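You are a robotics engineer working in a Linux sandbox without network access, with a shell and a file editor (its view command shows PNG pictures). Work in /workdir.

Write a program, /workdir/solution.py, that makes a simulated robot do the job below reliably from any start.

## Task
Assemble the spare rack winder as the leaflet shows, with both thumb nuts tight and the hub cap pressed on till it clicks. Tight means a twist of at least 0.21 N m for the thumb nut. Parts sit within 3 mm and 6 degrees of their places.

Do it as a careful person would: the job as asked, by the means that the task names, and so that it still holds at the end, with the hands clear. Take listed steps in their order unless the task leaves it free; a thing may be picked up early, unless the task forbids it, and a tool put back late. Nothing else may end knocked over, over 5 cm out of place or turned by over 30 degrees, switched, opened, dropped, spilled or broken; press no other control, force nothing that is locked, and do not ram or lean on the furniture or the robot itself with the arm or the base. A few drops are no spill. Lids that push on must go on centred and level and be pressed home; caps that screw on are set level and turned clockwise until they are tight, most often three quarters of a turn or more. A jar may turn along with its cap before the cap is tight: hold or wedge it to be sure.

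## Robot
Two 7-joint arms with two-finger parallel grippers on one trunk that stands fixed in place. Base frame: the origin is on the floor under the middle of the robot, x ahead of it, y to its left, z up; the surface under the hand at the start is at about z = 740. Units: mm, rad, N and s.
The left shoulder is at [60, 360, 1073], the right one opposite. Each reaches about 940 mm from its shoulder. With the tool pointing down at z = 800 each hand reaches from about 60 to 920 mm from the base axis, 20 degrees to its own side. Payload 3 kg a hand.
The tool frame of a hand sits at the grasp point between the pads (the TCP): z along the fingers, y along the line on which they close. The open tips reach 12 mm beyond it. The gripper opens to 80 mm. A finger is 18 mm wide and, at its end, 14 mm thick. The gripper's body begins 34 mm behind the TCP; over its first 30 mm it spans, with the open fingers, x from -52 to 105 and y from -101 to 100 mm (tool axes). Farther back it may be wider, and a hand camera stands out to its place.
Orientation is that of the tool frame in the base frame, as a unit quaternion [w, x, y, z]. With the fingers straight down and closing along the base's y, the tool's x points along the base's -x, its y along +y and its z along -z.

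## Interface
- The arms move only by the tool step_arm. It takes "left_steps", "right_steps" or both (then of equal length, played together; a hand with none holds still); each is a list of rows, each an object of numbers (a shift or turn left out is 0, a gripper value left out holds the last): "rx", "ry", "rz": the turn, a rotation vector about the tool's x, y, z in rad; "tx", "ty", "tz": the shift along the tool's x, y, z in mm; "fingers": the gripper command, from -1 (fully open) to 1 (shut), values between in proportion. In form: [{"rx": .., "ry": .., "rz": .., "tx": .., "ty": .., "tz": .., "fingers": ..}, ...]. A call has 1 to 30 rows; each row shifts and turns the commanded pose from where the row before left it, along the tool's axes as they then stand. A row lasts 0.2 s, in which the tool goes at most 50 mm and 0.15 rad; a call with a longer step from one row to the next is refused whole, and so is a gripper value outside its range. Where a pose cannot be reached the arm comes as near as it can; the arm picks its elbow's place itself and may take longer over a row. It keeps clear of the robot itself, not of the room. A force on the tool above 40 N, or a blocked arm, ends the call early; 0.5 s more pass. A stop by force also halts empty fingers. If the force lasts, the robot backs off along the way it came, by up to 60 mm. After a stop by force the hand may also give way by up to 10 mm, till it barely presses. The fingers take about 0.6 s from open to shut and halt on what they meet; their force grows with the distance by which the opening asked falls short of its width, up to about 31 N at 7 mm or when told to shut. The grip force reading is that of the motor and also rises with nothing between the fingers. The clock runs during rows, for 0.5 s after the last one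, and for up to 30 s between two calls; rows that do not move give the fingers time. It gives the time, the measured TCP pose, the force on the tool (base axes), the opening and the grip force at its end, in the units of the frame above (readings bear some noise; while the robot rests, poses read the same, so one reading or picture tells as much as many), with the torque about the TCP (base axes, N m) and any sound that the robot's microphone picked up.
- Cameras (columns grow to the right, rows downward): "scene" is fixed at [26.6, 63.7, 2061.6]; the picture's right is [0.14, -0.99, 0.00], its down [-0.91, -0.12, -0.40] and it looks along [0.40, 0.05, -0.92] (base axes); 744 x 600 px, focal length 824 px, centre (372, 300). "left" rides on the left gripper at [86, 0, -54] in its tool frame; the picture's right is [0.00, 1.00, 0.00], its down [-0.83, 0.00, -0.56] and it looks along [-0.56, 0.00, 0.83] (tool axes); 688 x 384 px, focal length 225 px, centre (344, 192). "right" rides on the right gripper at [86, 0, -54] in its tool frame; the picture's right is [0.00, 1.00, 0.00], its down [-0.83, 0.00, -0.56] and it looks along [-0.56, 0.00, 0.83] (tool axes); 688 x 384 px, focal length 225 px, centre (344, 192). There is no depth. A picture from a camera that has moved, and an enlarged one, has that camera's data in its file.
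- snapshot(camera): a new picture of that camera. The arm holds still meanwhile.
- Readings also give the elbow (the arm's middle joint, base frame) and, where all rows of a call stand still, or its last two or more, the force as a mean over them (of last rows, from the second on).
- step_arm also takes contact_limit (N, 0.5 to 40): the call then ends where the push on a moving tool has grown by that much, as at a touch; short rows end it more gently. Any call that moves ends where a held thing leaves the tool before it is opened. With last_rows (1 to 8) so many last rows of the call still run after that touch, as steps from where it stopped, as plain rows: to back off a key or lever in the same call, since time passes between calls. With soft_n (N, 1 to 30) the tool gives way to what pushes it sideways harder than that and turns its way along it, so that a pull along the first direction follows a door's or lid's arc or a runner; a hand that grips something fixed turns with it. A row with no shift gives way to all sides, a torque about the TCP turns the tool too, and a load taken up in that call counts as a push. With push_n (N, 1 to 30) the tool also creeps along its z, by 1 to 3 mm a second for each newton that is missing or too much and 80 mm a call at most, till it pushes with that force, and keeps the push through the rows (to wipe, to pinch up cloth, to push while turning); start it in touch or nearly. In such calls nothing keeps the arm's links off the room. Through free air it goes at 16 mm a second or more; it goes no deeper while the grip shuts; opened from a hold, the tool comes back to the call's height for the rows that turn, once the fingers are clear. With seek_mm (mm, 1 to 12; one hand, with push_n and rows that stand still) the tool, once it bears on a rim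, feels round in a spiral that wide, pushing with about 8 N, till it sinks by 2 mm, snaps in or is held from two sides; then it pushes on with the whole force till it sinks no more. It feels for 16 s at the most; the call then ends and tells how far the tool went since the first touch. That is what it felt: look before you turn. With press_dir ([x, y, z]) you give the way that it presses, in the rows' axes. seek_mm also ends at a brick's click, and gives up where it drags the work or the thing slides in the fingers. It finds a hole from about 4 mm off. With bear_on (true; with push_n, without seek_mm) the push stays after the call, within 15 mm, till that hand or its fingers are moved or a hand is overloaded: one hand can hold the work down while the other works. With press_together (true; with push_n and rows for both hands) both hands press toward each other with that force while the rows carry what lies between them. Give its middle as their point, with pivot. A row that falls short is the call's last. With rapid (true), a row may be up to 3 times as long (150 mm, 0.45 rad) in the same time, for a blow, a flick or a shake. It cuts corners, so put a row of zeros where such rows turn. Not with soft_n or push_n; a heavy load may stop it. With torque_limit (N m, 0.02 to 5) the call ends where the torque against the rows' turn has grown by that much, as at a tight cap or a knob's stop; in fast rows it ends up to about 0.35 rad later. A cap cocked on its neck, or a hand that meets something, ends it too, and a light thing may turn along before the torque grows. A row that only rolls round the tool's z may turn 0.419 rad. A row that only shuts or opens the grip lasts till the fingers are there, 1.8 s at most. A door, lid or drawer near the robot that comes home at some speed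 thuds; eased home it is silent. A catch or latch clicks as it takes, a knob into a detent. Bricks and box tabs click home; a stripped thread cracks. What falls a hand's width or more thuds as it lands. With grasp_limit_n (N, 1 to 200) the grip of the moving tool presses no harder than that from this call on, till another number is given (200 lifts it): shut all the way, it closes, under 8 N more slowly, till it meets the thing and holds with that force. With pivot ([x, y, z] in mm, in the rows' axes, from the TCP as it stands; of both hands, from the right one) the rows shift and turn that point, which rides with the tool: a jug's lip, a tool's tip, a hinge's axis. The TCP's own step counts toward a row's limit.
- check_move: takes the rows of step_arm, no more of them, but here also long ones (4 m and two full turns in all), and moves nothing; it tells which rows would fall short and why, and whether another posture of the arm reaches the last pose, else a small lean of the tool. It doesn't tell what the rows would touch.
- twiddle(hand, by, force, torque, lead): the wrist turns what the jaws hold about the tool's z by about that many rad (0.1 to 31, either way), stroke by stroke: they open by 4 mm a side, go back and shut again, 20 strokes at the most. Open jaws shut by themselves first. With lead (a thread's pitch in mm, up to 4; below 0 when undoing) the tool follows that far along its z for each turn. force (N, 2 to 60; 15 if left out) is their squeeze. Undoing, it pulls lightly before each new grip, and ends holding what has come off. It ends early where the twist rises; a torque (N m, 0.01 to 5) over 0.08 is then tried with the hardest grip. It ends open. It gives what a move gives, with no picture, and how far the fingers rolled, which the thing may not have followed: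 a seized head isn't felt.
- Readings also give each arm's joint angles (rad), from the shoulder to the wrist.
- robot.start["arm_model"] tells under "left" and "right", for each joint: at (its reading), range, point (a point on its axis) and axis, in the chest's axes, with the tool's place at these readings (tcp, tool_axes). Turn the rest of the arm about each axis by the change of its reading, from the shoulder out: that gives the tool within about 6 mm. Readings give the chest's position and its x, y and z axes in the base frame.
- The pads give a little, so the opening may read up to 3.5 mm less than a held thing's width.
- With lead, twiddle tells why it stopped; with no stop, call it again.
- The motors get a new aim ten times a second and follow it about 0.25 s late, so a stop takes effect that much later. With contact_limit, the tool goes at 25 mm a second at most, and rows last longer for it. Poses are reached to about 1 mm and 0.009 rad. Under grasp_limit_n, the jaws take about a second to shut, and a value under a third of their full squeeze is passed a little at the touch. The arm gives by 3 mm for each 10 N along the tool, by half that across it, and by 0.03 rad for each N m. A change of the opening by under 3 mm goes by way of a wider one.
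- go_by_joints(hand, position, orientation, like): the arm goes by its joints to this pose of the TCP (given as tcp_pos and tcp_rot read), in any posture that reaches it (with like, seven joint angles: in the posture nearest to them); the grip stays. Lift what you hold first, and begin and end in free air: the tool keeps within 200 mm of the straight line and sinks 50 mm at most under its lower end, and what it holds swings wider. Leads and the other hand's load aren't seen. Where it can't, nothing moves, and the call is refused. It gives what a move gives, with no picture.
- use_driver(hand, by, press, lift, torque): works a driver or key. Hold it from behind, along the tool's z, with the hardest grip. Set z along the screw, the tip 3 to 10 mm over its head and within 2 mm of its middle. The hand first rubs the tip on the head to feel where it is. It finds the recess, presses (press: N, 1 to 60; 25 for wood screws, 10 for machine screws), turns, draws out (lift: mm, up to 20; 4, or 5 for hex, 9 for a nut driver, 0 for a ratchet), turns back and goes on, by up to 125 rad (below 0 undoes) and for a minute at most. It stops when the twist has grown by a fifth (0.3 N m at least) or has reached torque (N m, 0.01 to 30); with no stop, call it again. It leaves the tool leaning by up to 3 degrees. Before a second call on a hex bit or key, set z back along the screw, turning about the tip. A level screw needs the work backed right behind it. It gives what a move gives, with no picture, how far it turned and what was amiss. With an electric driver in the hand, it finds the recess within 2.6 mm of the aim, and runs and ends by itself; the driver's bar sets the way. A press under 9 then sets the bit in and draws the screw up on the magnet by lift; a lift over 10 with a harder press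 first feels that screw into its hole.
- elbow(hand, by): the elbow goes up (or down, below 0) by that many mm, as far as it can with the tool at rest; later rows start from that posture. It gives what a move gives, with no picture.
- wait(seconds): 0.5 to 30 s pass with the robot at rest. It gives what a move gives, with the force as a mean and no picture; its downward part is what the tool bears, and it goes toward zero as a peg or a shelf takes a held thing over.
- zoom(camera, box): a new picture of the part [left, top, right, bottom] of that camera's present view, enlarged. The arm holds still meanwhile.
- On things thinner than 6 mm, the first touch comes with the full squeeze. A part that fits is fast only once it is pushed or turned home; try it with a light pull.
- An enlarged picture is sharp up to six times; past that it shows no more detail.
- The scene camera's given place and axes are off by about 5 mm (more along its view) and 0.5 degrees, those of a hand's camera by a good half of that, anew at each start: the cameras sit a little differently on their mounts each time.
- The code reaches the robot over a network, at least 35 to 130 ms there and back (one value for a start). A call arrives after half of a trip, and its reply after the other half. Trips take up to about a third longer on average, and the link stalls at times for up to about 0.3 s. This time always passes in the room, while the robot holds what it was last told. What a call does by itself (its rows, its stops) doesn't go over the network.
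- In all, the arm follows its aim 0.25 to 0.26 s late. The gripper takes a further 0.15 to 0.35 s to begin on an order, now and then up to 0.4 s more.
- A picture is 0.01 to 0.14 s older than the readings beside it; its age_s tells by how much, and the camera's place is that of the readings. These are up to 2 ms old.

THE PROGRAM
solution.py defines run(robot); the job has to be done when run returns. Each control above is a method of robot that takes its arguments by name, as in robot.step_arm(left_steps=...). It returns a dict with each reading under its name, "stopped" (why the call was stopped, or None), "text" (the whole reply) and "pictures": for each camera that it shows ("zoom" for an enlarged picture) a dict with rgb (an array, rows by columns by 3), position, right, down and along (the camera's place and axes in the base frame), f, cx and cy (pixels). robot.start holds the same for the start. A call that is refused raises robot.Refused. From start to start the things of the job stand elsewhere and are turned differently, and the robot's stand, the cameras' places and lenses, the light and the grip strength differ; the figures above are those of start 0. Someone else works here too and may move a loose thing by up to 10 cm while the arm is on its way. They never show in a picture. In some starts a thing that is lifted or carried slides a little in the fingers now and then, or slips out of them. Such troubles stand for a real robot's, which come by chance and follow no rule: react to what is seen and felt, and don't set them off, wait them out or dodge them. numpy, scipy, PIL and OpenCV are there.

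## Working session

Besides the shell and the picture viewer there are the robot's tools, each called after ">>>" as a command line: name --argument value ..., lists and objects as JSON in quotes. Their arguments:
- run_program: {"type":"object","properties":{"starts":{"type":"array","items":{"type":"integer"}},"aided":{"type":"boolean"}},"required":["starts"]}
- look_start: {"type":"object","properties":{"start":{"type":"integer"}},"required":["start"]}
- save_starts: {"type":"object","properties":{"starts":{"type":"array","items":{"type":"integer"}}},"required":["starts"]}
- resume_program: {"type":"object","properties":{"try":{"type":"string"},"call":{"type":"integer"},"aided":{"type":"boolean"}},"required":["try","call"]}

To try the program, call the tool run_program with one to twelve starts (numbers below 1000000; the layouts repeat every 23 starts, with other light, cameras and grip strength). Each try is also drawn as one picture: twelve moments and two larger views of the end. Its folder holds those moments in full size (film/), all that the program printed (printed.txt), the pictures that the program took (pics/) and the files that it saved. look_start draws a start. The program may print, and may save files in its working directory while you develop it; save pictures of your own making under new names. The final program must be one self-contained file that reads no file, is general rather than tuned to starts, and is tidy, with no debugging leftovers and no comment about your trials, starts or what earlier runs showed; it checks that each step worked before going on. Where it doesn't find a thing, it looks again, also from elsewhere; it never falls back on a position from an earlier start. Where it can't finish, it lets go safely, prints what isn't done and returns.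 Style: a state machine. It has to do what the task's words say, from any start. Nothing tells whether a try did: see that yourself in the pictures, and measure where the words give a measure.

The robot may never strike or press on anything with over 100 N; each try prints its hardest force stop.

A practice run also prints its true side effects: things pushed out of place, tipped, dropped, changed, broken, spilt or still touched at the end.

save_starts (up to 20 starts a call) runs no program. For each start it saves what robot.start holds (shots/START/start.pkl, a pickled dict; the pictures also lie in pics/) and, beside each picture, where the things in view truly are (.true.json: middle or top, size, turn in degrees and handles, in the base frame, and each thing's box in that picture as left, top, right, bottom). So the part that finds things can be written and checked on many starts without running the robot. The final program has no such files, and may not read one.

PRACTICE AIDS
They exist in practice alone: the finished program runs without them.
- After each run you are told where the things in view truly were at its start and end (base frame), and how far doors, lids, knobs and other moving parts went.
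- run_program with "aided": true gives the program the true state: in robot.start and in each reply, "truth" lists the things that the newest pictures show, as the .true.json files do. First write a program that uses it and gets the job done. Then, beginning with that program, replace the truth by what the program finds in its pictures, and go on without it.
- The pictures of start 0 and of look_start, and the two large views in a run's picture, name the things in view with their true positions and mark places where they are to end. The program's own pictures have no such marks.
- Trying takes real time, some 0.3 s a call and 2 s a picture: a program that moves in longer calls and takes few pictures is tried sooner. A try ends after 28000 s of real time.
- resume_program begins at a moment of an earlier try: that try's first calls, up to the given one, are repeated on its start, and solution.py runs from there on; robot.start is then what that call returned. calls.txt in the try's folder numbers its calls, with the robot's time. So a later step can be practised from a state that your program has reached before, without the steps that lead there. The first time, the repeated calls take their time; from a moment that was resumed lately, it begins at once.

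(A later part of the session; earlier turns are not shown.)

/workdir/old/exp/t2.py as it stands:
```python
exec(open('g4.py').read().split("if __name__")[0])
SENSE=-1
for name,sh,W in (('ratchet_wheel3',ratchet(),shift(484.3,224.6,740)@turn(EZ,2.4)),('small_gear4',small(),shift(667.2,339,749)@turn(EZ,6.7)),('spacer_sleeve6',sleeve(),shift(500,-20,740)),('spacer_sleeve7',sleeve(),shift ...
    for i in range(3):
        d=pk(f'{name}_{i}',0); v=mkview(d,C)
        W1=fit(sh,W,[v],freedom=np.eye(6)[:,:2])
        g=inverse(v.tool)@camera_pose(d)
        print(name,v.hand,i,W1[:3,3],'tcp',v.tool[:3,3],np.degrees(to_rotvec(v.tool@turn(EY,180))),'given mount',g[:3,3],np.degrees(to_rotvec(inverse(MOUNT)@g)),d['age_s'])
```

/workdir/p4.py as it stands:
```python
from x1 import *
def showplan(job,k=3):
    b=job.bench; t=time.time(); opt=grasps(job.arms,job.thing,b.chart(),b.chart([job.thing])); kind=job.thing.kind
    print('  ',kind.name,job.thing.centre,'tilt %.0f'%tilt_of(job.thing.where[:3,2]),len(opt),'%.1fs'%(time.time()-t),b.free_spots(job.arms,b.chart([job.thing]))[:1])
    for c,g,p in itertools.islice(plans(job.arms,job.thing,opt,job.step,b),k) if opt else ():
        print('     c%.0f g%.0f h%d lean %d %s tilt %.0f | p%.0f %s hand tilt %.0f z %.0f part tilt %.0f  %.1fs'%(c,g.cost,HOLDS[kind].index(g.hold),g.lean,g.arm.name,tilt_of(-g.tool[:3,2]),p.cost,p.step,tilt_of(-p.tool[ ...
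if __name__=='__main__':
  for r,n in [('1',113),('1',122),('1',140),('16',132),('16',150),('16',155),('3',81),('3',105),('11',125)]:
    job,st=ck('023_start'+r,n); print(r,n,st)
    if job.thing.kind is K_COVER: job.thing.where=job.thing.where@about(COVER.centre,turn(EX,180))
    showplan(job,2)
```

```bash
cd /workdir && ls && wc -l src/*.py && cat src/h_plan.py
```

```text
c1.py
c10.py
c7.py
c8.py
cs.py
dev.py
ds.py
e.py
e21.py
e22.py
e23.py
ed.py
h1.py
h2.py
h3.py
h4.py
h5.py
h6.py
hk1.py
hnew.py
hook_a.py
hook_drop.py
hook_p.py
hv.py
hv2.py
lg.sh
m1.py
mk.py
mont.py
n1.py
o1.txt
o2.txt
old
p1.py
p2.py
p3.py
p4.py
p5.py
p6.py
p7.py
pics
runs
s1.py
s2.py
s3.py
s4.py
s5.py
shots
solution.py
src
start0
t.py
t2.py
unused.py
v
w1.py
w2.py
x1.py
x2.py
x3.py
x4.py
z_dev.py
   221 src/a_geom.py
    56 src/b_parts.py
   261 src/c_view.py
   115 src/d_find.py
   276 src/e_kinds.py
   162 src/f_chart.py
   257 src/g_arm.py
   377 src/h_plan.py
    87 src/i_pose.py
   688 src/j_job.py
  2500 total
# --------------------------------------------------------------------------
# The leaflet, and the planning of grasps
# --------------------------------------------------------------------------

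class Step:
    """A part goes over a post to a height on the wall plate, turned to a spin where that matters.

    Its gates are the heights of the tips that its bores must pass on the way down.
    """

    def __init__(self, kind, post, seat, spin=None, gates=None):
        self.kind, self.post, self.spin = kind, post, spin
        x, y, _, tip = POSTS.get(post, (0, 0, 0, 0))
        self.place, self.gates = shift(x, y, seat) @ turn(EZ, spin or 0), gates or [tip]
        self.seat = seat

    def __str__(self):
        return f"{self.kind.name} on the {self.post}"

    def offset(self, plate, where):
        """How far to the side of its place a part is."""
        return np.linalg.norm((where - plate @ self.place)[:2, 3])

    def preference(self, plate, thing):
        """Of two alike parts, the one on the side of the post is taken."""
        return apply(inverse(plate), thing.centre)[0] * self.place[0, 3]

    def bodies(self, plate):
        """What the step adds to the winder."""
        return [(self.kind.plain, plate @ self.place)]


class Errand:
    """A part that is in the way, or soon will be out of reach, is only moved to a free spot of the bench."""

    def __init__(self, thing):
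        self.kind, self.origin = thing.kind, thing.centre

    def __str__(self):
        return f"{self.kind.name} to a free spot"

    def offset(self, plate, where):
        return np.inf

    def preference(self, plate, thing):
        return -np.linalg.norm(thing.centre - self.origin)

    def bodies(self, plate):
        return []


PAWL_STEP, CRANK_STEP = Step(K_PAWL, "pin", 8, spin=160), Step(K_CRANK, "shaft", 63.3, spin=40)
CAP_STEP = Step(K_CAP, "shaft", 94)
# A step that comes up a second time is checked again: later work may have turned the part.
AGENDA = [Step(K_RATCHET, "shaft", 8), PAWL_STEP, Step(K_DRUM, "axle", 8), Step(K_DRUM, "axle", 22),
          Step(K_LARGE, "axle", 36), Step(K_SMALL, "shaft", 34),
          Step(K_SLEEVE, "left stud", 8), Step(K_SLEEVE, "right stud", 8), PAWL_STEP,
          Step(K_COVER, "sleeves", 55.3, spin=0, gates=[104, 76.5]),
          Step(K_NUT, "left stud", 63.3), Step(K_NUT, "right stud", 63.3), CRANK_STEP, CAP_STEP, CRANK_STEP, PAWL_STEP]
THREAD_START = 71.0


class Hold:
    """A way to hold a part: across a width, on a stretch (span) of the z axis of a frame on the part.

    The point `at` on that line lies `depth` beyond the TCP. The fingers must stay off the solids to `avoid`.
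    A square hold closes along the frame's y, any other from all round. A firm one bears a push on the bore.
    """

    def __init__(self, width, span, at, depth, avoid=(), frame=np.eye(4), square=False, most_lean=180, firm=True,
                 cost=0):
        self.width, self.span, self.at, self.depth, self.avoid = width, span, at, depth, avoid
        self.frame, self.square, self.most_lean, self.firm, self.cost = frame, square, most_lean, firm, cost
        self.point = apply(frame, at * EZ)


HOLDS = {
    K_RATCHET: [Hold(15.8, (10, 26), 19, 5, avoid=[0]), Hold(30, (0, 10), 6, 8, cost=40)],
    K_PAWL: [Hold(13.9, (0, 20), 14, 8, avoid=[1]),
             Hold(19.8, (-3, 20), 2, 8, frame=shift(z=10) @ turn(EY, 90) @ turn(EZ, 90), square=True, cost=60)],
    K_DRUM: [Hold(54, (0, 14), 7, 7)],
    K_LARGE: [Hold(24, (8, 18), 14.5, 7.5, avoid=[0]), Hold(67, (0, 8), 5, 9, cost=50)],
    K_SMALL: [Hold(23.5, (0, 20), 12, 6)],
    K_SLEEVE: [Hold(17.8, (0, 47), 38, 5)],
    K_COVER: [Hold(44, (0, 8), 4, 6, frame=shift(x), square=True, most_lean=31, cost=abs(x) / 5) for x in (0, -10, 10)]
             + [Hold(44, (0, 8), 4, 2, frame=shift(x), square=True, firm=False, cost=30) for x in range(-72, 73, 18)],
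    K_NUT: [Hold(27, (5, 15), 10.5, 7)],
    K_CRANK: [Hold(20, (0, 30), 24, 7, square=True, most_lean=19),
              Hold(18, (36, 68), 52, 4, avoid=[1], frame=shift(80), firm=False, cost=25),
              Hold(20, (0, 30), 12, 4, avoid=[1], cost=35),
              Hold(8, (20, 66), 43, 7, avoid=[0, 2], frame=shift(z=26) @ turn(EY, 90) @ turn(EZ, 90),
                   square=True, cost=60)],
    K_CAP: [Hold(20.8, (0, 13), 7.5, 8)],
}
RELEASE_GAP = 5

# `held` is the part's pose in the tool frame. The hand comes down beside `tool` by `entry`, and slides in.
Grasp = namedtuple("Grasp", "cost arm tool opening hold lean held entry", defaults=[np.zeros(3)])
# Where the tool lets go, and the step that this serves, or None on the bench.
Placing = namedtuple("Placing", "cost tool step spin")


def approaches(frame, hold):
    """Tool poses from above for a hold on the z of a frame, with their leans from that axis and their slides."""
    spins = (0, 180) if hold.square else heading(frame[2]) + np.arange(0, 360, 15)
    leans = [lean for lean in range(-174, 181, 6) if abs(lean) <= hold.most_lean]
    slides = (0, 2) if frame[2, 2] > 0.98 else (-9, -4, 0, 2, 4, 6, 8, 10)
    tools = (frame @ np.array([shift(z=hold.at + slide) for slide in slides])[:, None, None] @ turns(EZ, spins)[:, None]
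             @ turns(EY, 180 + np.array(leans)) @ shift(z=-hold.depth)).reshape(-1, 4, 4)
    keep = (tilt_of(-tools[:, :3, 2]) < 52) & (np.abs(tools[:, 2, 1]) < 0.3)
    slides, _, leans = lattice(slides, spins, leans)[keep].T
    return tools[keep], leans, slides


def purchase(hold, tools):
    """The length of the hold's line that lies well within the pads, for tool poses in the hold's frame."""
    line = np.arange(hold.span[0] + 0.25, hold.span[1], 0.5)[:, None] * EZ
    x, _, z = np.moveaxis((line - tools[:, None, :3, 3]) @ tools[:, :3, :3], -1, 0)
    return 0.5 * ((np.abs(x) < 7.8) & (z > -9) & (z < 10.8)).sum(-1)


def fouls(kind, where, hold, tool, opening):
    """Whether the fingers would meet another portion of the part, coming down or closing."""
    coming = [apply(raised(tool, height), finger_points(opening)) for height in (0, 7, 14)]
    points = apply(inverse(where), np.vstack(coming + [apply(tool, finger_points(hold.width))]))
    solids = [kind.plain.solids[k] for k in hold.avoid]
    return any((points @ solid.planes[:, :3].T + solid.planes[:, 3]).max(1).min() < 1.2 for solid in solids)


def kinship(grasp, other):
    """1 for a grasp that turns the same hand much as another does, and 1 more if the fingertips stand much alike."""
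    tips, others = (apply(g.tool, lattice([0], (-g.opening / 2 - 7, g.opening / 2 + 7), [8])) for g in (grasp, other))
    apart = min(np.linalg.norm(tips - pair, axis=1).max() for pair in (others, others[::-1]))
    return int(grasp.arm is other.arm and turn_between(grasp.tool, other.tool) < 25) + int(apart < 20)


def grasps(arms, thing, chart, around, shunned=()):
    """The grasps on a thing, cheapest first; `around` is the chart without it. Shunned grasps went wrong before."""
    kind, found = thing.kind, []
    flips = [np.eye(4)] + [about(kind.shape.centre, turn(EX, 180))] * kind.reversible
    for arm, flip, hold, gap in itertools.product(arms, flips, HOLDS[kind], (8, 4.5)):
        where, opening = thing.where @ flip, min(hold.width + 2 * gap, FULLY_OPEN)
        if kind.reversible and where[2, 2] < -0.5:
            continue
        frame, fingers = where @ hold.frame, finger_points(opening)
        tools, leans, slides = approaches(frame, hold)
        keep = arm.strain(tools) < np.inf
        tools, leans, slides = tools[keep], leans[keep], slides[keep]
        lift = np.maximum(around.under_fingers(tools, fingers, TIGHT), chart.under_hand(arm, tools, TIGHT)).clip(0)
        tools = raised(tools, lift)
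        length = purchase(hold, inverse(frame) @ tools)
        cost = (hold.cost + 4 * (8 - gap) + 0.5 * np.abs(leans) * (not hold.square or frame[2, 2] > 0.5)
                + 0.7 * np.abs(slides) + lift + 4 * np.maximum(9 - length, 0) + 50 * np.abs(tools[:, 2, 1])
                + arm.strain(tools) + around.crowding(arm, tools, fingers))
        for k in np.flatnonzero((length >= 4) & (cost < np.inf)):
            if not (hold.avoid and fouls(kind, where, hold, tools[k], opening)):
                grasp = Grasp(cost[k], arm, tools[k], opening, hold, leans[k], inverse(tools[k]) @ where)
                found.append(grasp._replace(cost=grasp.cost + 35 * sum(kinship(grasp, other) for other in shunned)))
    return sorted(found, key=by_cost)


def sliding_grasps(arms, thing, ground, bodies, shunned):
    """Grasps under an overhang. The hand slides in and out on the level, square to the line on which it closes."""
    chart, cavern, found = Chart(ground, bodies), Cavern(ground, bodies), []
    for grasp in grasps(arms, thing, Cavern(ground, bodies + [thing.body]), cavern, shunned)[:300]:
        fingers, load = finger_points(grasp.opening), apply(grasp.held, thing.kind.shape.sample)
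        for side in (1, -1):
            entries = np.arange(0, 61, 5)[:, None] * side * unit(np.cross(grasp.tool[:3, 1], EZ))
            tools = np.array([pose(entry) @ grasp.tool for entry in entries])
            passable = np.logical_and.accumulate(cavern.lift(grasp.arm, tools, fingers, TIGHT) < 0.1)
            outside = chart.lift(grasp.arm, tools, fingers, TIGHT) < 0.1
            outside &= chart.overlap(carried(tools, load), 5) < 6
            found += [grasp._replace(cost=grasp.cost + np.linalg.norm(entry), entry=entry)
                      for entry in entries[passable & outside][:1]]
    return sorted(found, key=by_cost)


def turning_grasps(arms, step, sweep, bench, shunned):
    """Grasps on a step's mounted part from which the hand can follow a sweep of turns about the post."""
    thing, bodies, found = Thing(step.kind, bench.plate @ bench.mounted[step]), bench.bodies([step]), []
    around = Chart(bench.ground, bodies)
    options = grasps(arms, thing, bench.chart(), around, shunned)
    if not options:
        around, options = Cavern(bench.ground, bodies), sliding_grasps(arms, thing, bench.ground, bodies, shunned)
    capped = step is CRANK_STEP and CAP_STEP in bench.mounted
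    for grasp in distinct([grasp for grasp in options if grasp.hold.point[0] > 60 or not capped], 15)[:400]:
        arm, tools = grasp.arm, sweep @ grasp.tool
        cost, lift = grasp.cost + arm.strain(tools).max(), around.lift(arm, tools, finger_points(grasp.opening), TIGHT)
        if cost < np.inf and lift.max() < 0.5 and np.ptp(arm.twist(tools)) < 180:
            found.append(grasp._replace(cost=cost))
    return found


def hardship(arms, thing, bench, without=(), more=()):
    """The cost of the cheapest grasp on a thing, were some things gone and more bodies there."""
    chart, around = (bench.chart(without, list(more) + own) for own in ([thing.body], []))
    return min((grasp.cost for grasp in grasps(arms, thing, chart, around)), default=np.inf)


def is_under(thing, bodies):
    """Whether the thing would catch on one of the bodies when lifted."""
    points = apply(thing.where, thing.kind.plain.sample)
    return np.mean(Chart(np.zeros(MAP_SIZE, np.float32), bodies).heights[cells(points)] > points[:, 2] + 3) > 0.02


def release_opening(hold):
    return min(hold.width + 2 * RELEASE_GAP, FULLY_OPEN)


def is_hooked(grasp, kind):
    """Whether the crank, held upright, has its arm over a finger, which would lift it again on the way up."""
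    return kind is K_CRANK and fouls(kind, np.eye(4), grasp.hold, inverse(grasp.held), release_opening(grasp.hold))


def mountings(grasp, step, plate, chart):
    """Ways to put the grasped part on its post. It is let go as low as the hand can come."""
    arm, kind, fingers = grasp.arm, step.kind, finger_points(release_opening(grasp.hold))
    unfit = not grasp.hold.firm or is_hooked(grasp, kind) or kind is K_CAP and abs(grasp.lean) > 19
    if unfit or isinstance(step, Errand):
        return []
    spins = np.arange(-165, 181, 15) if kind.round or kind is K_CRANK else np.zeros(1)
    tools = plate @ step.place @ turns(EZ, spins) @ inverse(grasp.held)
    strain = np.maximum(arm.strain(tools), arm.strain(raised(tools, step.gates[0] + 25 - step.seat)))
    spins, tools, strain = (values[strain < np.inf] for values in (spins, tools, strain))
    least = {K_NUT: THREAD_START - 1.5 - step.seat}.get(kind, 0)
    most = {K_NUT: least + 2, K_CAP: 0}.get(kind, step.gates[-1] - 8 - step.seat)
    lift = np.maximum(chart.lift(arm, tools, fingers, TIGHT), least)
    easy = np.clip(chart.lift(arm, tools, fingers, EASY), lift, np.minimum(lift + 8, most))
    tools = raised(tools, easy)
    cost = strain + 0.25 * easy + 2 * chart.crowding(arm, tools, fingers)
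    cost += 0.03 * np.abs(arm.twist(tools) - arm.twist(grasp.tool))
    if kind is K_CRANK:
        cost += 0.1 * np.abs(spins) + 25 * (spins != 0)
    return [Placing(cost[k], tools[k], step, spins[k]) for k in np.flatnonzero(lift <= most)]


def at_rest(kind, part):
    """Where a part comes to lie when it is let go: a flat one that leans tips upright over its lowest corner."""
    if not (kind.flat and 30 < tilt_of(part[:3, 2]) < 86):
        return part
    corners = apply(part, kind.shape.corners)
    return about(corners[corners[:, 2].argmin()], swing(part[:3, 2], EZ)) @ part


@functools.lru_cache(None)
def attitudes(kind):
    """The ways that the hand may be turned to put a part on the bench."""
    rolls = turns(EY, (0, -kind.stoop, kind.stoop) if kind.stoop else [0])
    return np.array([turn(EZ, yaw + 90) @ roll @ hand_down((0, 0, 0), -90, pitch)
                     for yaw in range(0, 360, 30) for roll in rolls for pitch in range(-60, 61, 6)])


def unrest(grasp, kind):
    """For each attitude, a cost for how the part would lie: upright if it can be, else on its side.

    A flat part is rather leant so far that it tips upright.
    """
    hands = attitudes(kind)
    parts = hands @ grasp.held
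    tilt, askew = tilt_of(parts[:, :3, 2]), tilt_of((parts @ turn(EY, -kind.stoop))[:, :3, 2])
    if kind.reversible:
        askew = np.minimum(askew, 180 - askew)
    aside = np.abs(tilt - 90)
    if kind.flat:
        aside = np.where(tilt < (86 if kind.long else 103), np.abs(tilt - 45), 110 + 2 * (180 - tilt))
    stands = (askew < (22 if kind.stoop else 86)) & (not is_hooked(grasp, kind))
    return np.minimum(np.where(stands, 2 * askew, np.inf), 90 + aside + 200 * np.abs(hands[:, 2, 1]))


def set_downs(grasp, kind, spots, chart):
    """Ways to put the grasped part on free spots of the bench, if possible not just as it lay before."""
    arm, fingers, found = grasp.arm, finger_points(release_opening(grasp.hold)), []
    parts = attitudes(kind) @ grasp.held
    rests = np.array([at_rest(kind, part) for part in parts])
    foot = carried(rests, kind.shape.centre[None])[:, 0]
    foot[:, 2] = carried(parts, kind.shape.corners)[..., 2].min(-1)
    before = Thing(kind, grasp.tool @ grasp.held)
    unturned = parts[:, :3, 2] @ before.where[:3, 2] > 0.7
    for spot in spots:
        tools = attitudes(kind).copy()
        tools[:, :3, 3] = spot - foot
        blocked = chart.overlap(carried(rests, kind.shape.sample) + (spot - foot)[:, None], 14) > 1
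        lift = np.maximum(chart.lift(arm, tools, fingers, TIGHT), 0) + 100 * blocked
        tools = raised(tools, lift)
        cost = unrest(grasp, kind) + 5 * lift + arm.strain(tools) + chart.crowding(arm, tools, fingers)
        cost += 0.03 * np.abs(arm.twist(tools) - arm.twist(grasp.tool))
        cost += 40 * (unturned & (parts[:, 2, 2] < 0.5)) * (np.linalg.norm((spot - before.centre)[:2]) < 40)
        found += [Placing(cost[k], tools[k], None, 0) for k in np.flatnonzero((cost < np.inf) & (lift < 15))]
    return found


def distinct(options, sector):
    """The cheapest grasp for each arm, hold, lean and sector of the last joint."""
    groups = {}
    for grasp in options:
        groups.setdefault((grasp.arm, grasp.hold, grasp.lean, (grasp.arm.twist(grasp.tool) + 180) // sector), grasp)
    return list(groups.values())


def plans(arms, thing, options, step, bench):
    """(cost, grasp, placing), cheapest first: straight onto the post, or to the bench for a better grasp."""
    chart, detour = bench.chart(without=[thing]), 80
    found = sorted(((grasp.cost + placing.cost, grasp, placing)
                    for grasp in distinct(options, 60 if step.kind.round else 10)[:400]
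                    for placing in mountings(grasp, step, bench.plate, chart)), key=by_cost)
    while found and found[0][0] < options[0].cost + detour:
        yield found.pop(0)
    spots = bench.free_spots(arms, chart)[:1]
    promising = sorted(distinct(options, 120), key=lambda grasp: grasp.cost + unrest(grasp, step.kind).min())[:60]
    found += [(grasp.cost + placing.cost + detour, grasp, placing) for grasp in promising
              for placing in sorted(set_downs(grasp, step.kind, spots, chart), key=by_cost)[:4]]
    yield from sorted(found, key=by_cost)


# The shut fingers come down at `tool` and go along `way`. They meet the thing after a `gap`, or with none, drag it.
Nudge = namedtuple("Nudge", "cost arm tool way gap")


def leeway(thing, direction, around):
    """How far, up to 70 mm, a thing can slide before it runs into something."""
    lengths = np.arange(0, 71, 5)
    points = apply(thing.where, thing.kind.plain.sample) + lengths[:, None, None] * direction
    buried = np.clip(around.heights[cells(points)] - points[..., 2] - 2, 0, 20).mean(1)
    return lengths[np.maximum.accumulate(buried) < buried[0] + 0.4][-1]


def contacts(thing, direction, tips):
    """(cost, gap, tool positions) to push a thing from behind or drag it by its top, for hands with those tips."""
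    lowest = tips[..., 2].min(1)
    points = apply(thing.where, thing.kind.plain.points) - thing.centre
    lane = points[np.abs(points @ np.cross(EZ, direction)) < 14]
    bottom, top = lane[:, 2].min(), lane[:, 2].max()
    for height in np.arange(bottom + 3, top - 2.5, 4)[:6]:
        rear = (lane[lane[:, 2] > height - 1] @ direction).min()
        front = np.where(tips[..., 2] - lowest[:, None] <= top - height, tips @ direction, -np.inf).max(1)
        yield 0.5 * (height - bottom), 4, (rear - front - 4)[:, None] * direction + (height - lowest)[:, None] * EZ
    if thing.kind.flat and abs(thing.where[2, 2]) > 0.97:
        ends = np.array([points[points[:, 2] < low + 1].mean(0) for points, low in zip(tips, lowest)])
        for x in (0, -30, 30, -60, 60) if thing.kind.long else [0]:
            yield 20 + abs(x) / 2, 0, x * thing.where[:3, 0] + (top + 2) * EZ - ends


def pushes(arm, thing, direction, length, chart, around):
    """The best way for an arm to move a thing in a direction, as a list of one or none."""
    hands = np.array([swing(EZ, turn(EZ, side)[:3, :3] @ turn(EY, lean)[:3, 2]) @ hand_down((0, 0, 0), yaw)
                      for lean in (0, 16, 28, 40) for side in range(0, 360, 30 if lean else 360)
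                      for yaw in range(0, 360, 30)])
    hands = hands[arm.strain(pose(thing.centre) @ hands) < np.inf]
    fingers, found = finger_points(0), []
    for extra, gap, positions in contacts(thing, direction, carried(hands, fingers)) if len(hands) else ():
        tools = hands.copy()
        tools[:, :3, 3] = thing.centre + positions
        cost = extra + arm.strain(tools) + 30 * np.abs(tools[:, 2, 1])
        cost[chart.under_hand(arm, tools, TIGHT) > 0] = np.inf
        for gone in np.linspace(0, length + gap, 6):
            tools, cost = tools[cost < np.inf], cost[cost < np.inf]
            along = pose(gone * direction) @ tools
            cost += np.where(around.lift(arm, along, fingers, TIGHT) > 0, np.inf, 0.1 * arm.strain(along))
        found += [Nudge(c, arm, tool, (length + gap) * direction, gap) for c, tool in zip(cost, tools) if c < np.inf]
    return sorted(found, key=by_cost)[:1]


def nudges(arms, thing, bench, tried):
    """Ways to push a thing to where it is easier to take, cheapest first; `tried` are earlier directions."""
    chart, around, found = bench.chart(), bench.chart(without=[thing]), []
    aim = (bench.free_spots(arms, chart) + [bench.plate[:3, 3] - 150 * EX])[0]
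    for direction in turns(EZ, range(0, 360, 30))[:, :3, 0]:
        room = leeway(thing, direction, around)
        for length in (room, room / 2):
            options = [n for arm in arms if length >= 15 for n in pushes(arm, thing, direction, length, chart, around)]
            if options:
                there = Thing(thing.kind, pose(length * direction) @ thing.where)
                cost = min(hardship(arms, there, bench, without=[thing]), 200)
                cost += 0.4 * np.linalg.norm(there.centre - aim) + 30 * sum(way @ direction > 0.8 for way in tried)
                found += [nudge._replace(cost=nudge.cost + cost) for nudge in options]
                break
    return sorted(found, key=by_cost)
```

```bash
cd /workdir && cat t2.py && cat ed.py && cat mk.py
```

```text
from p4 import *
for run in ('027_start277','027_start283','027_start285','027_start298'):
  n=[int(l.split()[0]) for l in open('runs/%s/log.txt'%run) if ' CHECK [pawl' in l][2]
  job,st=ck(run,n); b=job.bench; step=job.step
  for now in (150,154,166,172,182):
    angle=160-now; b.mounted[step]=step.place@turn(EZ,-angle)
    sweep = about((b.plate @ b.mounted[step])[:3, 3], turns(EZ, np.linspace(0, angle, int(abs(angle) / 5) + 2)))
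    G=job.handiest(turning_grasps(job.arms,step,sweep,b,[])); print(run,now,len(G),[(round(g.cost),int(g.lean),g.opening,(inverse(b.plate)@g.tool)[:3,3].round(1).tolist(),round(heading((inverse(b.plate)@g.tool)[:3,1]))) for g in G[:2]])
def sub(f,a,b):
    f='/workdir/'+f if '/' in f or f.startswith('z_') else [x for x in __import__('glob').glob('/workdir/src/%s_*.py'%f)][0]
    s=open(f).read(); assert s.count(a)>=1,(f,a); open(f,'w').write(s.replace(a,b))
def func(f,start,new):
    """replace the def/class that begins with `start`"""
    import re,glob
    f=glob.glob('/workdir/src/%s_*.py'%f)[0]; s=open(f).read(); i=s.index(start); ind=len(start)-len(start.lstrip(' '))
    m=re.compile(r'\n+(?= {0,%d}[^ \n])'%ind).search(s,s.index('\n',i)); j=m.start() if m else len(s.rstrip('\n'))
    open(f,'w').write(s[:i]+new.strip('\n')+s[j:])
"""python mk.py final | dev [hook.py] [checkpoint files...]"""
import sys,glob,base64,re,os
parts=[open(f).read().rstrip('\n') for f in sorted(glob.glob('/workdir/src/*.py'))]
s='\n\n\n'.join(parts)+'\n'
if sys.argv[1]=='dev':
    s+=open('/workdir/z_dev.py').read()
    ck=[a for a in sys.argv[2:] if a.endswith('.bin')]
    for a in sys.argv[2:]:
        if a.endswith('.py'): s+=open(a).read()
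    if ck:
        s+='class _R(dict):\n    def __missing__(self,k): return self[min(self,key=lambda t:abs(t-k))]\nRESUME=_R()\n'
        for c in ck:
            n=int(re.search(r'ck(\d+)_',c).group(1)); L=[l for l in open(os.path.dirname(c)+'/log.txt') if l.startswith('%d '%n)][0]
            s+='RESUME[%s]=%r\n'%(re.search(r't=(\d+)',L).group(1),(n-1,int(re.search(r'call (\d+)',L).group(1)),base64.b64encode(open(c,'rb').read()).decode())); print(L)
    else: s+='RESUME=None\n'
open('/workdir/solution.py','w').write(s); compile(s,'solution.py','exec')
```

```bash
cd /workdir && sed -n 1,360p src/j_job.py
```

```text
# --------------------------------------------------------------------------
# The state machine
# --------------------------------------------------------------------------

State = Enum("State", "FIND_PLATE CALIBRATE SURVEY CHOOSE INSPECT PLAN MAKE_ROOM GRASP CARRY ALIGN INSERT PRESS "
                      "RELEASE SET_DOWN CHECK SCREW TIGHTEN ADJUST RELOCATE ADVANCE RECOVER LET_GO FINISH DONE")
LOOK_ALIKES = {K_NUT: (K_NUT, K_SMALL), K_SMALL: (K_SMALL, K_NUT)}
AIMED_TORQUE, TIGHT_TORQUE = 0.32, 0.25  # N m, with a margin over the 0.21 asked for
PRESS_FORCE = 28.0
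STROKE = 124.0
PATIENCE = 150


class Job:
    """Each state is a method that does its work and returns the next state."""

    def __init__(self, robot):
        self.link = Link(robot)
        self.arms = [Arm(self.link, "left"), Arm(self.link, "right")]
        self.bench = Bench()
        self.agenda = list(AGENDA)
        self.done = set()       # steps that were seen to be right
        self.fastened = set()   # steps whose nut was felt tight, or whose cap was heard to click
        self.errands = []       # (step, kind) for each part that was moved for the sake of a step
        self.views = []         # views that are kept for the next state
        self.thing = self.grip = self.placing = self.way_out = self.trouble = None
        self.holding = self.clamped = self.relocated = self.surveyed = False
        self.begin_step()

    def begin_step(self):
        self.visits = dict.fromkeys(State, 0)
        self.shunned, self.refuted, self.pushed = [], [], []
        self.gate, self.slipped = 0, False

    @property
    def step(self):
        return self.agenda[0]

    def run(self, state=State.FIND_PLATE):
        while state is not State.DONE:
            self.visits[state] += 1
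            weary = sum(self.visits.values()) > PATIENCE or self.visits[State.SURVEY] > 10
            if weary and state not in (State.ADVANCE, State.FINISH):
                state = State.FINISH if self.visits[State.LET_GO] else State.LET_GO
                self.visits[State.LET_GO] += 1
            state = self.perform(state)
        for step in dict.fromkeys(AGENDA):
            if step not in self.done:
                print(f"Not done: {step}.")

    def perform(self, state):
        try:
            return getattr(self, state.name.lower())()
        except (Trouble, ArithmeticError, ValueError, IndexError, cv2.error) as trouble:
            print(f"{state.name.lower()}: {trouble}")
            self.trouble = trouble
            return State.DONE if state is State.FINISH else State.RECOVER

    # Helpers

    def use(self, arm):
        """Makes an arm the working one, with the other out of its way."""
        for other in self.arms:
            if other is not arm:
                self.arm = other
                other.park(self.bench.chart())
        self.arm = arm
        if arm.is_wound() and not self.holding:
            arm.park(self.bench.chart())
            arm.unwind()
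        return arm

    def arms_in_turn(self):
        for arm in sorted(self.arms, key=lambda arm: arm is not self.arm):
            yield self.use(arm)

    def handier_arm(self, point):
        return self.use(min(self.arms, key=lambda arm: max(arm.stretch(hand_down(point)), 660) - (arm is self.arm)))

    def handiest(self, options):
        """Grasps, cheapest first, with a little more cost for a change of arms."""
        return sorted((grasp._replace(cost=grasp.cost + 5 * (grasp.arm is not self.arm)) for grasp in options),
                      key=by_cost)

    def snapshot_from(self, tool, held=()):
        """A whole picture from a pose, or from the nearest one that is safe and within reach."""
        arm, chart = self.arm, self.bench.chart()
        while arm.stretch(tool) > 690:
            tool = pose(20 * unit((arm.shoulder - tool[:3, 3]) * (1, 1, 0))) @ tool
        arm.travel(arm.above(tool, chart, FULLY_OPEN), chart, None if held else FULLY_OPEN)
        return arm.snapshot([(shape, arm.tool @ where) for shape, where in held])

    def view_of(self, body, margin, slant, earlier=(), others=(), apart=35):
        """An enlarged view of a body from a good viewpoint."""
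        (shape, where), chart = body, self.bench.chart()
        point = apply(where, shape.centre)
        radius = np.linalg.norm((apply(where, shape.corners) - point)[:, :2], axis=1).max() + 4
        self.arm.travel(self.arm.viewpoint(point, radius, chart, slant, earlier, apart), chart, FULLY_OPEN)
        return self.arm.look(shape, where, margin, others)

    def watch_plate(self, others=()):
        """Brings the wall plate's pose up to date. Tells whether it was seen, now or just before from elsewhere."""
        view = self.arm.look(PLATE, self.bench.plate, 8, self.bench.bodies()[1:] + list(others))
        where, match = follow_plate(self.bench.plate, [view])
        seen = match > 0.3 and not is_hidden(PLATE, where, view)
        if seen:
            self.bench.plate = where
        known, self.relocated = seen or self.relocated, False
        return known

    def watch_held(self):
        """Brings the held part's pose in the hand up to date."""
        arm, kind = self.arm, self.step.kind
        if abs(arm.opening - self.grip.hold.width + 1) > 5:
            raise Trouble(f"the {kind.name} is no longer in the fingers")
        view = arm.look(kind.shape, arm.tool @ self.grip.held, 25 if kind is K_CRANK else 12)
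        self.thing = follow_held(kind, self.grip, view)
        self.carry_as(inverse(arm.tool) @ self.thing.where)

    def carry_as(self, held):
        self.grip = self.grip._replace(held=held)
        self.arm.load = apply(held, self.step.kind.shape.sample)

    def glance(self):
        """The chosen thing as it shows from where the hand is."""
        return follow_loose(self.thing, self.arm.look(*self.thing.body, 10, self.bench.screens(self.thing)))

    def hover(self, tool, opening):
        """Travels to straight above a pose."""
        chart = self.bench.chart()
        self.arm.travel(self.arm.above(tool, chart, opening, 25), chart, opening)

    def come_down(self, tool, limit):
        """Comes down to a pose from straight above; tells whether it got there without a touch of so many newtons."""
        arm = self.arm
        arm.settle(raised(tool, arm.tool[2, 3] - tool[2, 3]))
        arm.lower(arm.tool[2, 3] - tool[2, 3], limit)
        return arm.tool[2, 3] <= tool[2, 3] + 3

    def close_on(self, tool, grasp):
        """Comes down on a part, or beside it and slides in, and grips it; tells whether it is held as it should be."""
        arm, opening = self.arm, self.arm.opening
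        self.clamped = True
        if not self.come_down(pose(grasp.entry) @ tool, 6):
            return False
        self.way_out = arm.tool if grasp.entry.any() else None
        if grasp.entry.any() and arm.go(pose(-grasp.entry) @ arm.tool, stride=4, contact_limit=5):
            return False
        arm.grip(0)
        if -5 < arm.opening - grasp.hold.width < 3:
            return True
        arm.grip(opening)
        return False

    def slide_out(self):
        """Goes back the way that the hand slid in, if it did."""
        way_out, self.way_out = self.way_out, None
        if way_out is not None:
            self.arm.go(raised(self.arm.tool, 1.5 * self.holding))
            self.arm.go(raised(way_out, 1.5 * self.holding), stride=4, contact_limit=10)

    def withdraw(self, opening):
        """Opens the fingers and takes the hand clear of everything: back from the part if it leans, then up."""
        arm, chart = self.arm, self.bench.chart()
        if arm.opening < opening - 2:
            arm.grip(opening)
        self.slide_out()
        if self.clamped and tilt_of(-arm.tool[:3, 2]) > 28:
            back = arm.tool @ shift(z=-22)
            arm.go(raised(back, max(chart.under_hand(arm, back, TIGHT), 0)), stride=8)
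        arm.load, self.holding, self.clamped = np.zeros((0, 3)), False, False
        arm.rise(arm.above(arm.tool, chart, opening, 20)[2, 3] - arm.tool[2, 3])

    def way(self, start, tool, opening, chart):
        """The poses on the way from a start over the bench and down to a tool pose."""
        return self.arm.route(start, tool, chart, opening) + [tool]

    def run_errand(self, thing):
        """Puts the moving of a loose thing ahead of the present step."""
        print(f"The {thing.kind.name} is moved to a free spot first.")
        self.errands.append((self.step, thing.kind))
        self.agenda.insert(0, Errand(thing))
        self.begin_step()
        return State.CHOOSE

    def movable_near(self, point):
        """The loose things near a point that may yet be moved for the sake of the present step."""
        if isinstance(self.step, Errand):
            return []
        return [thing for thing in self.bench.neighbours(point, 140)
                if thing is not self.thing and (self.step, thing.kind) not in self.errands]

    # Getting to know the bench

    def find_plate(self):
        """Looks down on the middle of the bench with both hands, from other places each time."""
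        offset = 45 * turn(EZ, 140 * self.visits[State.FIND_PLATE])[:3, 0] * (self.visits[State.FIND_PLATE] > 1)
        self.bench.plate, self.views = None, []
        for arm in self.arms_in_turn():
            views = [self.snapshot_from(hand_down(offset + (560, y * arm.side, 960))) for y in (270, 90)]
            arm.camera.learn_wood(views)
            self.views += views
        scan = Scan(self.views)
        plates = [plate for plate in sightings(K_PLATE, K_PLATE.rests[0], scan, out_of_reach()) if plate.likeness > 0.5]
        if not plates:
            return State.FIND_PLATE
        self.bench.plate = lying_flat(likeliest(plates).where)
        self.bench.adopt(scan)
        return State.CALIBRATE

    def calibrate(self):
        """Fits both cameras' mounts on the wall plate, trying it both ways round."""
        plate, cameras = self.bench.plate, [arm.camera for arm in self.arms]
        views = [view for view in self.views if view.shows(apply(plate, PLATE.sample)).mean() > 0.6]
        for _ in self.arms_in_turn():
            own = []
            for _ in range(3):
                own.append(self.view_of((PLATE, plate), 15, 38, own, apart=42))
            views += own
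        given, results = [camera.mount for camera in cameras], []
        for start in (plate, plate @ turn(EZ, 180)):
            where = calibrate(PLATE, start, views, (10, 10, 8, 8, 6, 6, 4, 4, 3, 2, 1.5, 1, 1, 0.7))
            matches = [agreement(PLATE, where, [view]) for view in views]
            results.append((np.mean(matches), min(matches), where, [camera.mount for camera in cameras]))
            for camera, mount in zip(cameras, given):
                camera.mount = mount
        mean, worst, self.bench.plate, mounts = max(results, key=by_cost)
        self.views = []
        if mean < 0.45 or worst < 0.25:
            return State.FIND_PLATE
        for camera, mount in zip(cameras, mounts):
            camera.mount, camera.calibrated = mount, True
        return State.SURVEY

    def survey(self):
        """Sweeps the bench with both cameras and recognises the parts that are still needed."""
        bench, again = self.bench, self.visits[State.SURVEY] - 1
        x, y = bench.plate[:2, 3] + (15, 50) * turn(EZ, 140 * again)[:2, 0] * (again > 0)
        near = [hand_down((min(x - 110, 520), y, 945), pitch=25)] * 3
        far = [hand_down((x + 50, y, 935))] * 3
        views = []
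        for arm in self.arms_in_turn():
            own = [self.snapshot_from(shift(y=arm.side * out) @ tool)
                   for tool, out in zip(far + near, (110, 340, 560, 560, 340, 110))]
            arm.camera.learn_wood(own)
            views += own
        for view in views:
            view.blockers += bench.winder()[1:]
        scan, wanted = Scan(views), [step.kind for step in set(AGENDA) - set(bench.mounted)]
        taken = scan.furniture & ~footprint(PLATE, bench.plate, 30) | out_of_reach()
        for shape, where in bench.winder()[1:] * (again % 2 == 0) + [thing.body for thing in self.refuted]:
            taken |= footprint(shape, where)
        self.refuted = self.refuted[-2:] * (again % 3 != 2)
        bench.loose = recognise(wanted, scan, taken, bench.loose)
        bench.adopt(scan)
        self.surveyed = len(bench.loose) == len(wanted) or again > 0
        return State.CHOOSE

    def relocate(self):
        """Looks for the wall plate from higher up and from both sides, since it does not show where it was."""
        bench, arm, views = self.bench, self.arm, []
        arm.rise(TABLE + 200 - arm.tool[2, 3])
        middle = arm.tool if self.holding else hand_down(bench.plate[:3, 3] + (-90, 0, 220))
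        for sideways in (-70, 70):
            tool = pose(sideways * unit(middle[:3, 1] * (1, 1, 0))) @ middle
            held = [(self.step.kind.plain, self.grip.held)] if self.holding else []
            views.append(self.snapshot_from(tool, held))
        where, _ = follow_plate(bench.plate, views, span=120)
        for view in views:
            view.blockers += [(step.kind.plain, where @ place) for step, place in bench.mounted.items()]
        where, match = follow_plate(where, views)
        if match < 0.3 and self.visits[State.RELOCATE] % 3:
            return State.RELOCATE
        if match < 0.3:
            raise Trouble("the wall plate does not show")
        bench.plate, self.relocated = where, True
        bench.clear(PLATE, where, 10)
        return State.CARRY if self.holding else State.CHOOSE

    # Fetching a part

    def choose(self):
        """Picks the part for the step, after moving away any other that it would put out of reach."""
        bench, step = self.bench, self.step
        if step in bench.mounted:
            return State.CHECK
        things = [thing for thing in bench.loose if thing.kind is step.kind]
        things = things or [thing for thing in bench.loose
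                            if thing.kind in LOOK_ALIKES.get(step.kind, ()) and not thing.examined]
        if not (things and self.surveyed):
            return State.SURVEY
        self.thing = max(things, key=lambda thing: step.preference(bench.plate, thing))
        for body in step.bodies(bench.plate):
            for thing in self.movable_near(apply(body[1], body[0].centre)):
                level = straightened(thing, 15)
                later = hardship(self.arms, level, bench, [thing, self.thing], [body])
                harder = later > 100 and hardship(self.arms, level, bench, [thing]) < min(later - 40, 200)
                if harder or is_under(thing, [body]):
                    return self.run_errand(thing)
        return State.INSPECT

    def inspect(self):
        """Looks closely at the chosen thing from two sides, or from three when in doubt."""
        bench, thing, guess, views = self.bench, self.thing, self.thing, []
        margin = 30 if thing.kind.long else 16
        self.handier_arm(thing.centre)
        for slant in (20, 45, 35):
            views.append(self.view_of(guess.body, margin, slant, views, bench.screens(thing)))
            if len(views) > 1:
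                seen = likeliest(examine(kind, guess, bench.floor[cells(guess.centre)], views)
                                 for kind in LOOK_ALIKES.get(thing.kind, [thing.kind]))
                framed = np.linalg.norm(seen.centre - guess.centre) < margin
                if seen.likeness < 0.35 or seen.likeness > 0.7 and framed:
                    break
                guess = seen if seen.likeness > 0.45 else thing
        bench.loose.remove(thing)
        if seen.likeness < 0.5:
            print(f"The {thing.kind.name} is not where it seemed to be.")
            self.refuted.append(thing)
            return State.SURVEY
        self.thing = straightened(seen, 6)
        if seen.kind is self.step.kind and self.step.offset(bench.plate, self.thing.where) < 3:
            bench.mounted[self.step] = inverse(bench.plate) @ self.thing.where
            return State.CHECK
        bench.loose.append(self.thing)
        bench.clear(*self.thing.body, 10)
        return State.PLAN if seen.kind is self.step.kind else State.CHOOSE

    def plan(self):
        """Finds the cheapest grasp and placing that the robot says it can reach."""
        bench, thing, options, failed = self.bench, self.thing, [], []
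        if len(self.shunned) >= 3:
            return State.MAKE_ROOM
        chart = bench.chart()
        if not is_under(thing, bench.winder()[1:]):
            options = grasps(self.arms, thing, chart, bench.chart(without=[thing]), self.shunned)
        options = options or sliding_grasps(self.arms, thing, bench.ground, bench.bodies([thing]), self.shunned)
        for _, grasp, placing in plans(self.arms, thing, self.handiest(options), self.step, bench) if options else ():
            if len(failed) > 15:
                break
            if any(arm is grasp.arm and max(turn_between(a, grasp.tool), turn_between(b, placing.tool)) < 25
                   for arm, a, b in failed):
                continue
            arm = self.use(grasp.arm)
            if arm.can_follow(self.way(arm.tool, grasp.tool, grasp.opening, chart)
                              + self.way(grasp.tool, placing.tool, grasp.opening, chart)):
                self.grip, thing.where = grasp, grasp.tool @ grasp.held
                return State.GRASP
            failed.append((arm, grasp.tool, placing.tool))
        return State.MAKE_ROOM

    def make_room(self):
        """For a part that can't be gripped: moves a loose neighbour away, or else pushes it with the shut fingers."""
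        bench, thing, chart = self.bench, self.thing, self.bench.chart()
        self.shunned = []
        now = min(hardship(self.arms, thing, bench, [thing]), 200)
        for other in self.movable_near(thing.centre):
            if (hardship(self.arms, thing, bench, [thing, other]) < now - 40
                    and hardship(self.arms, straightened(other, 15), bench, [other]) < 150):
```

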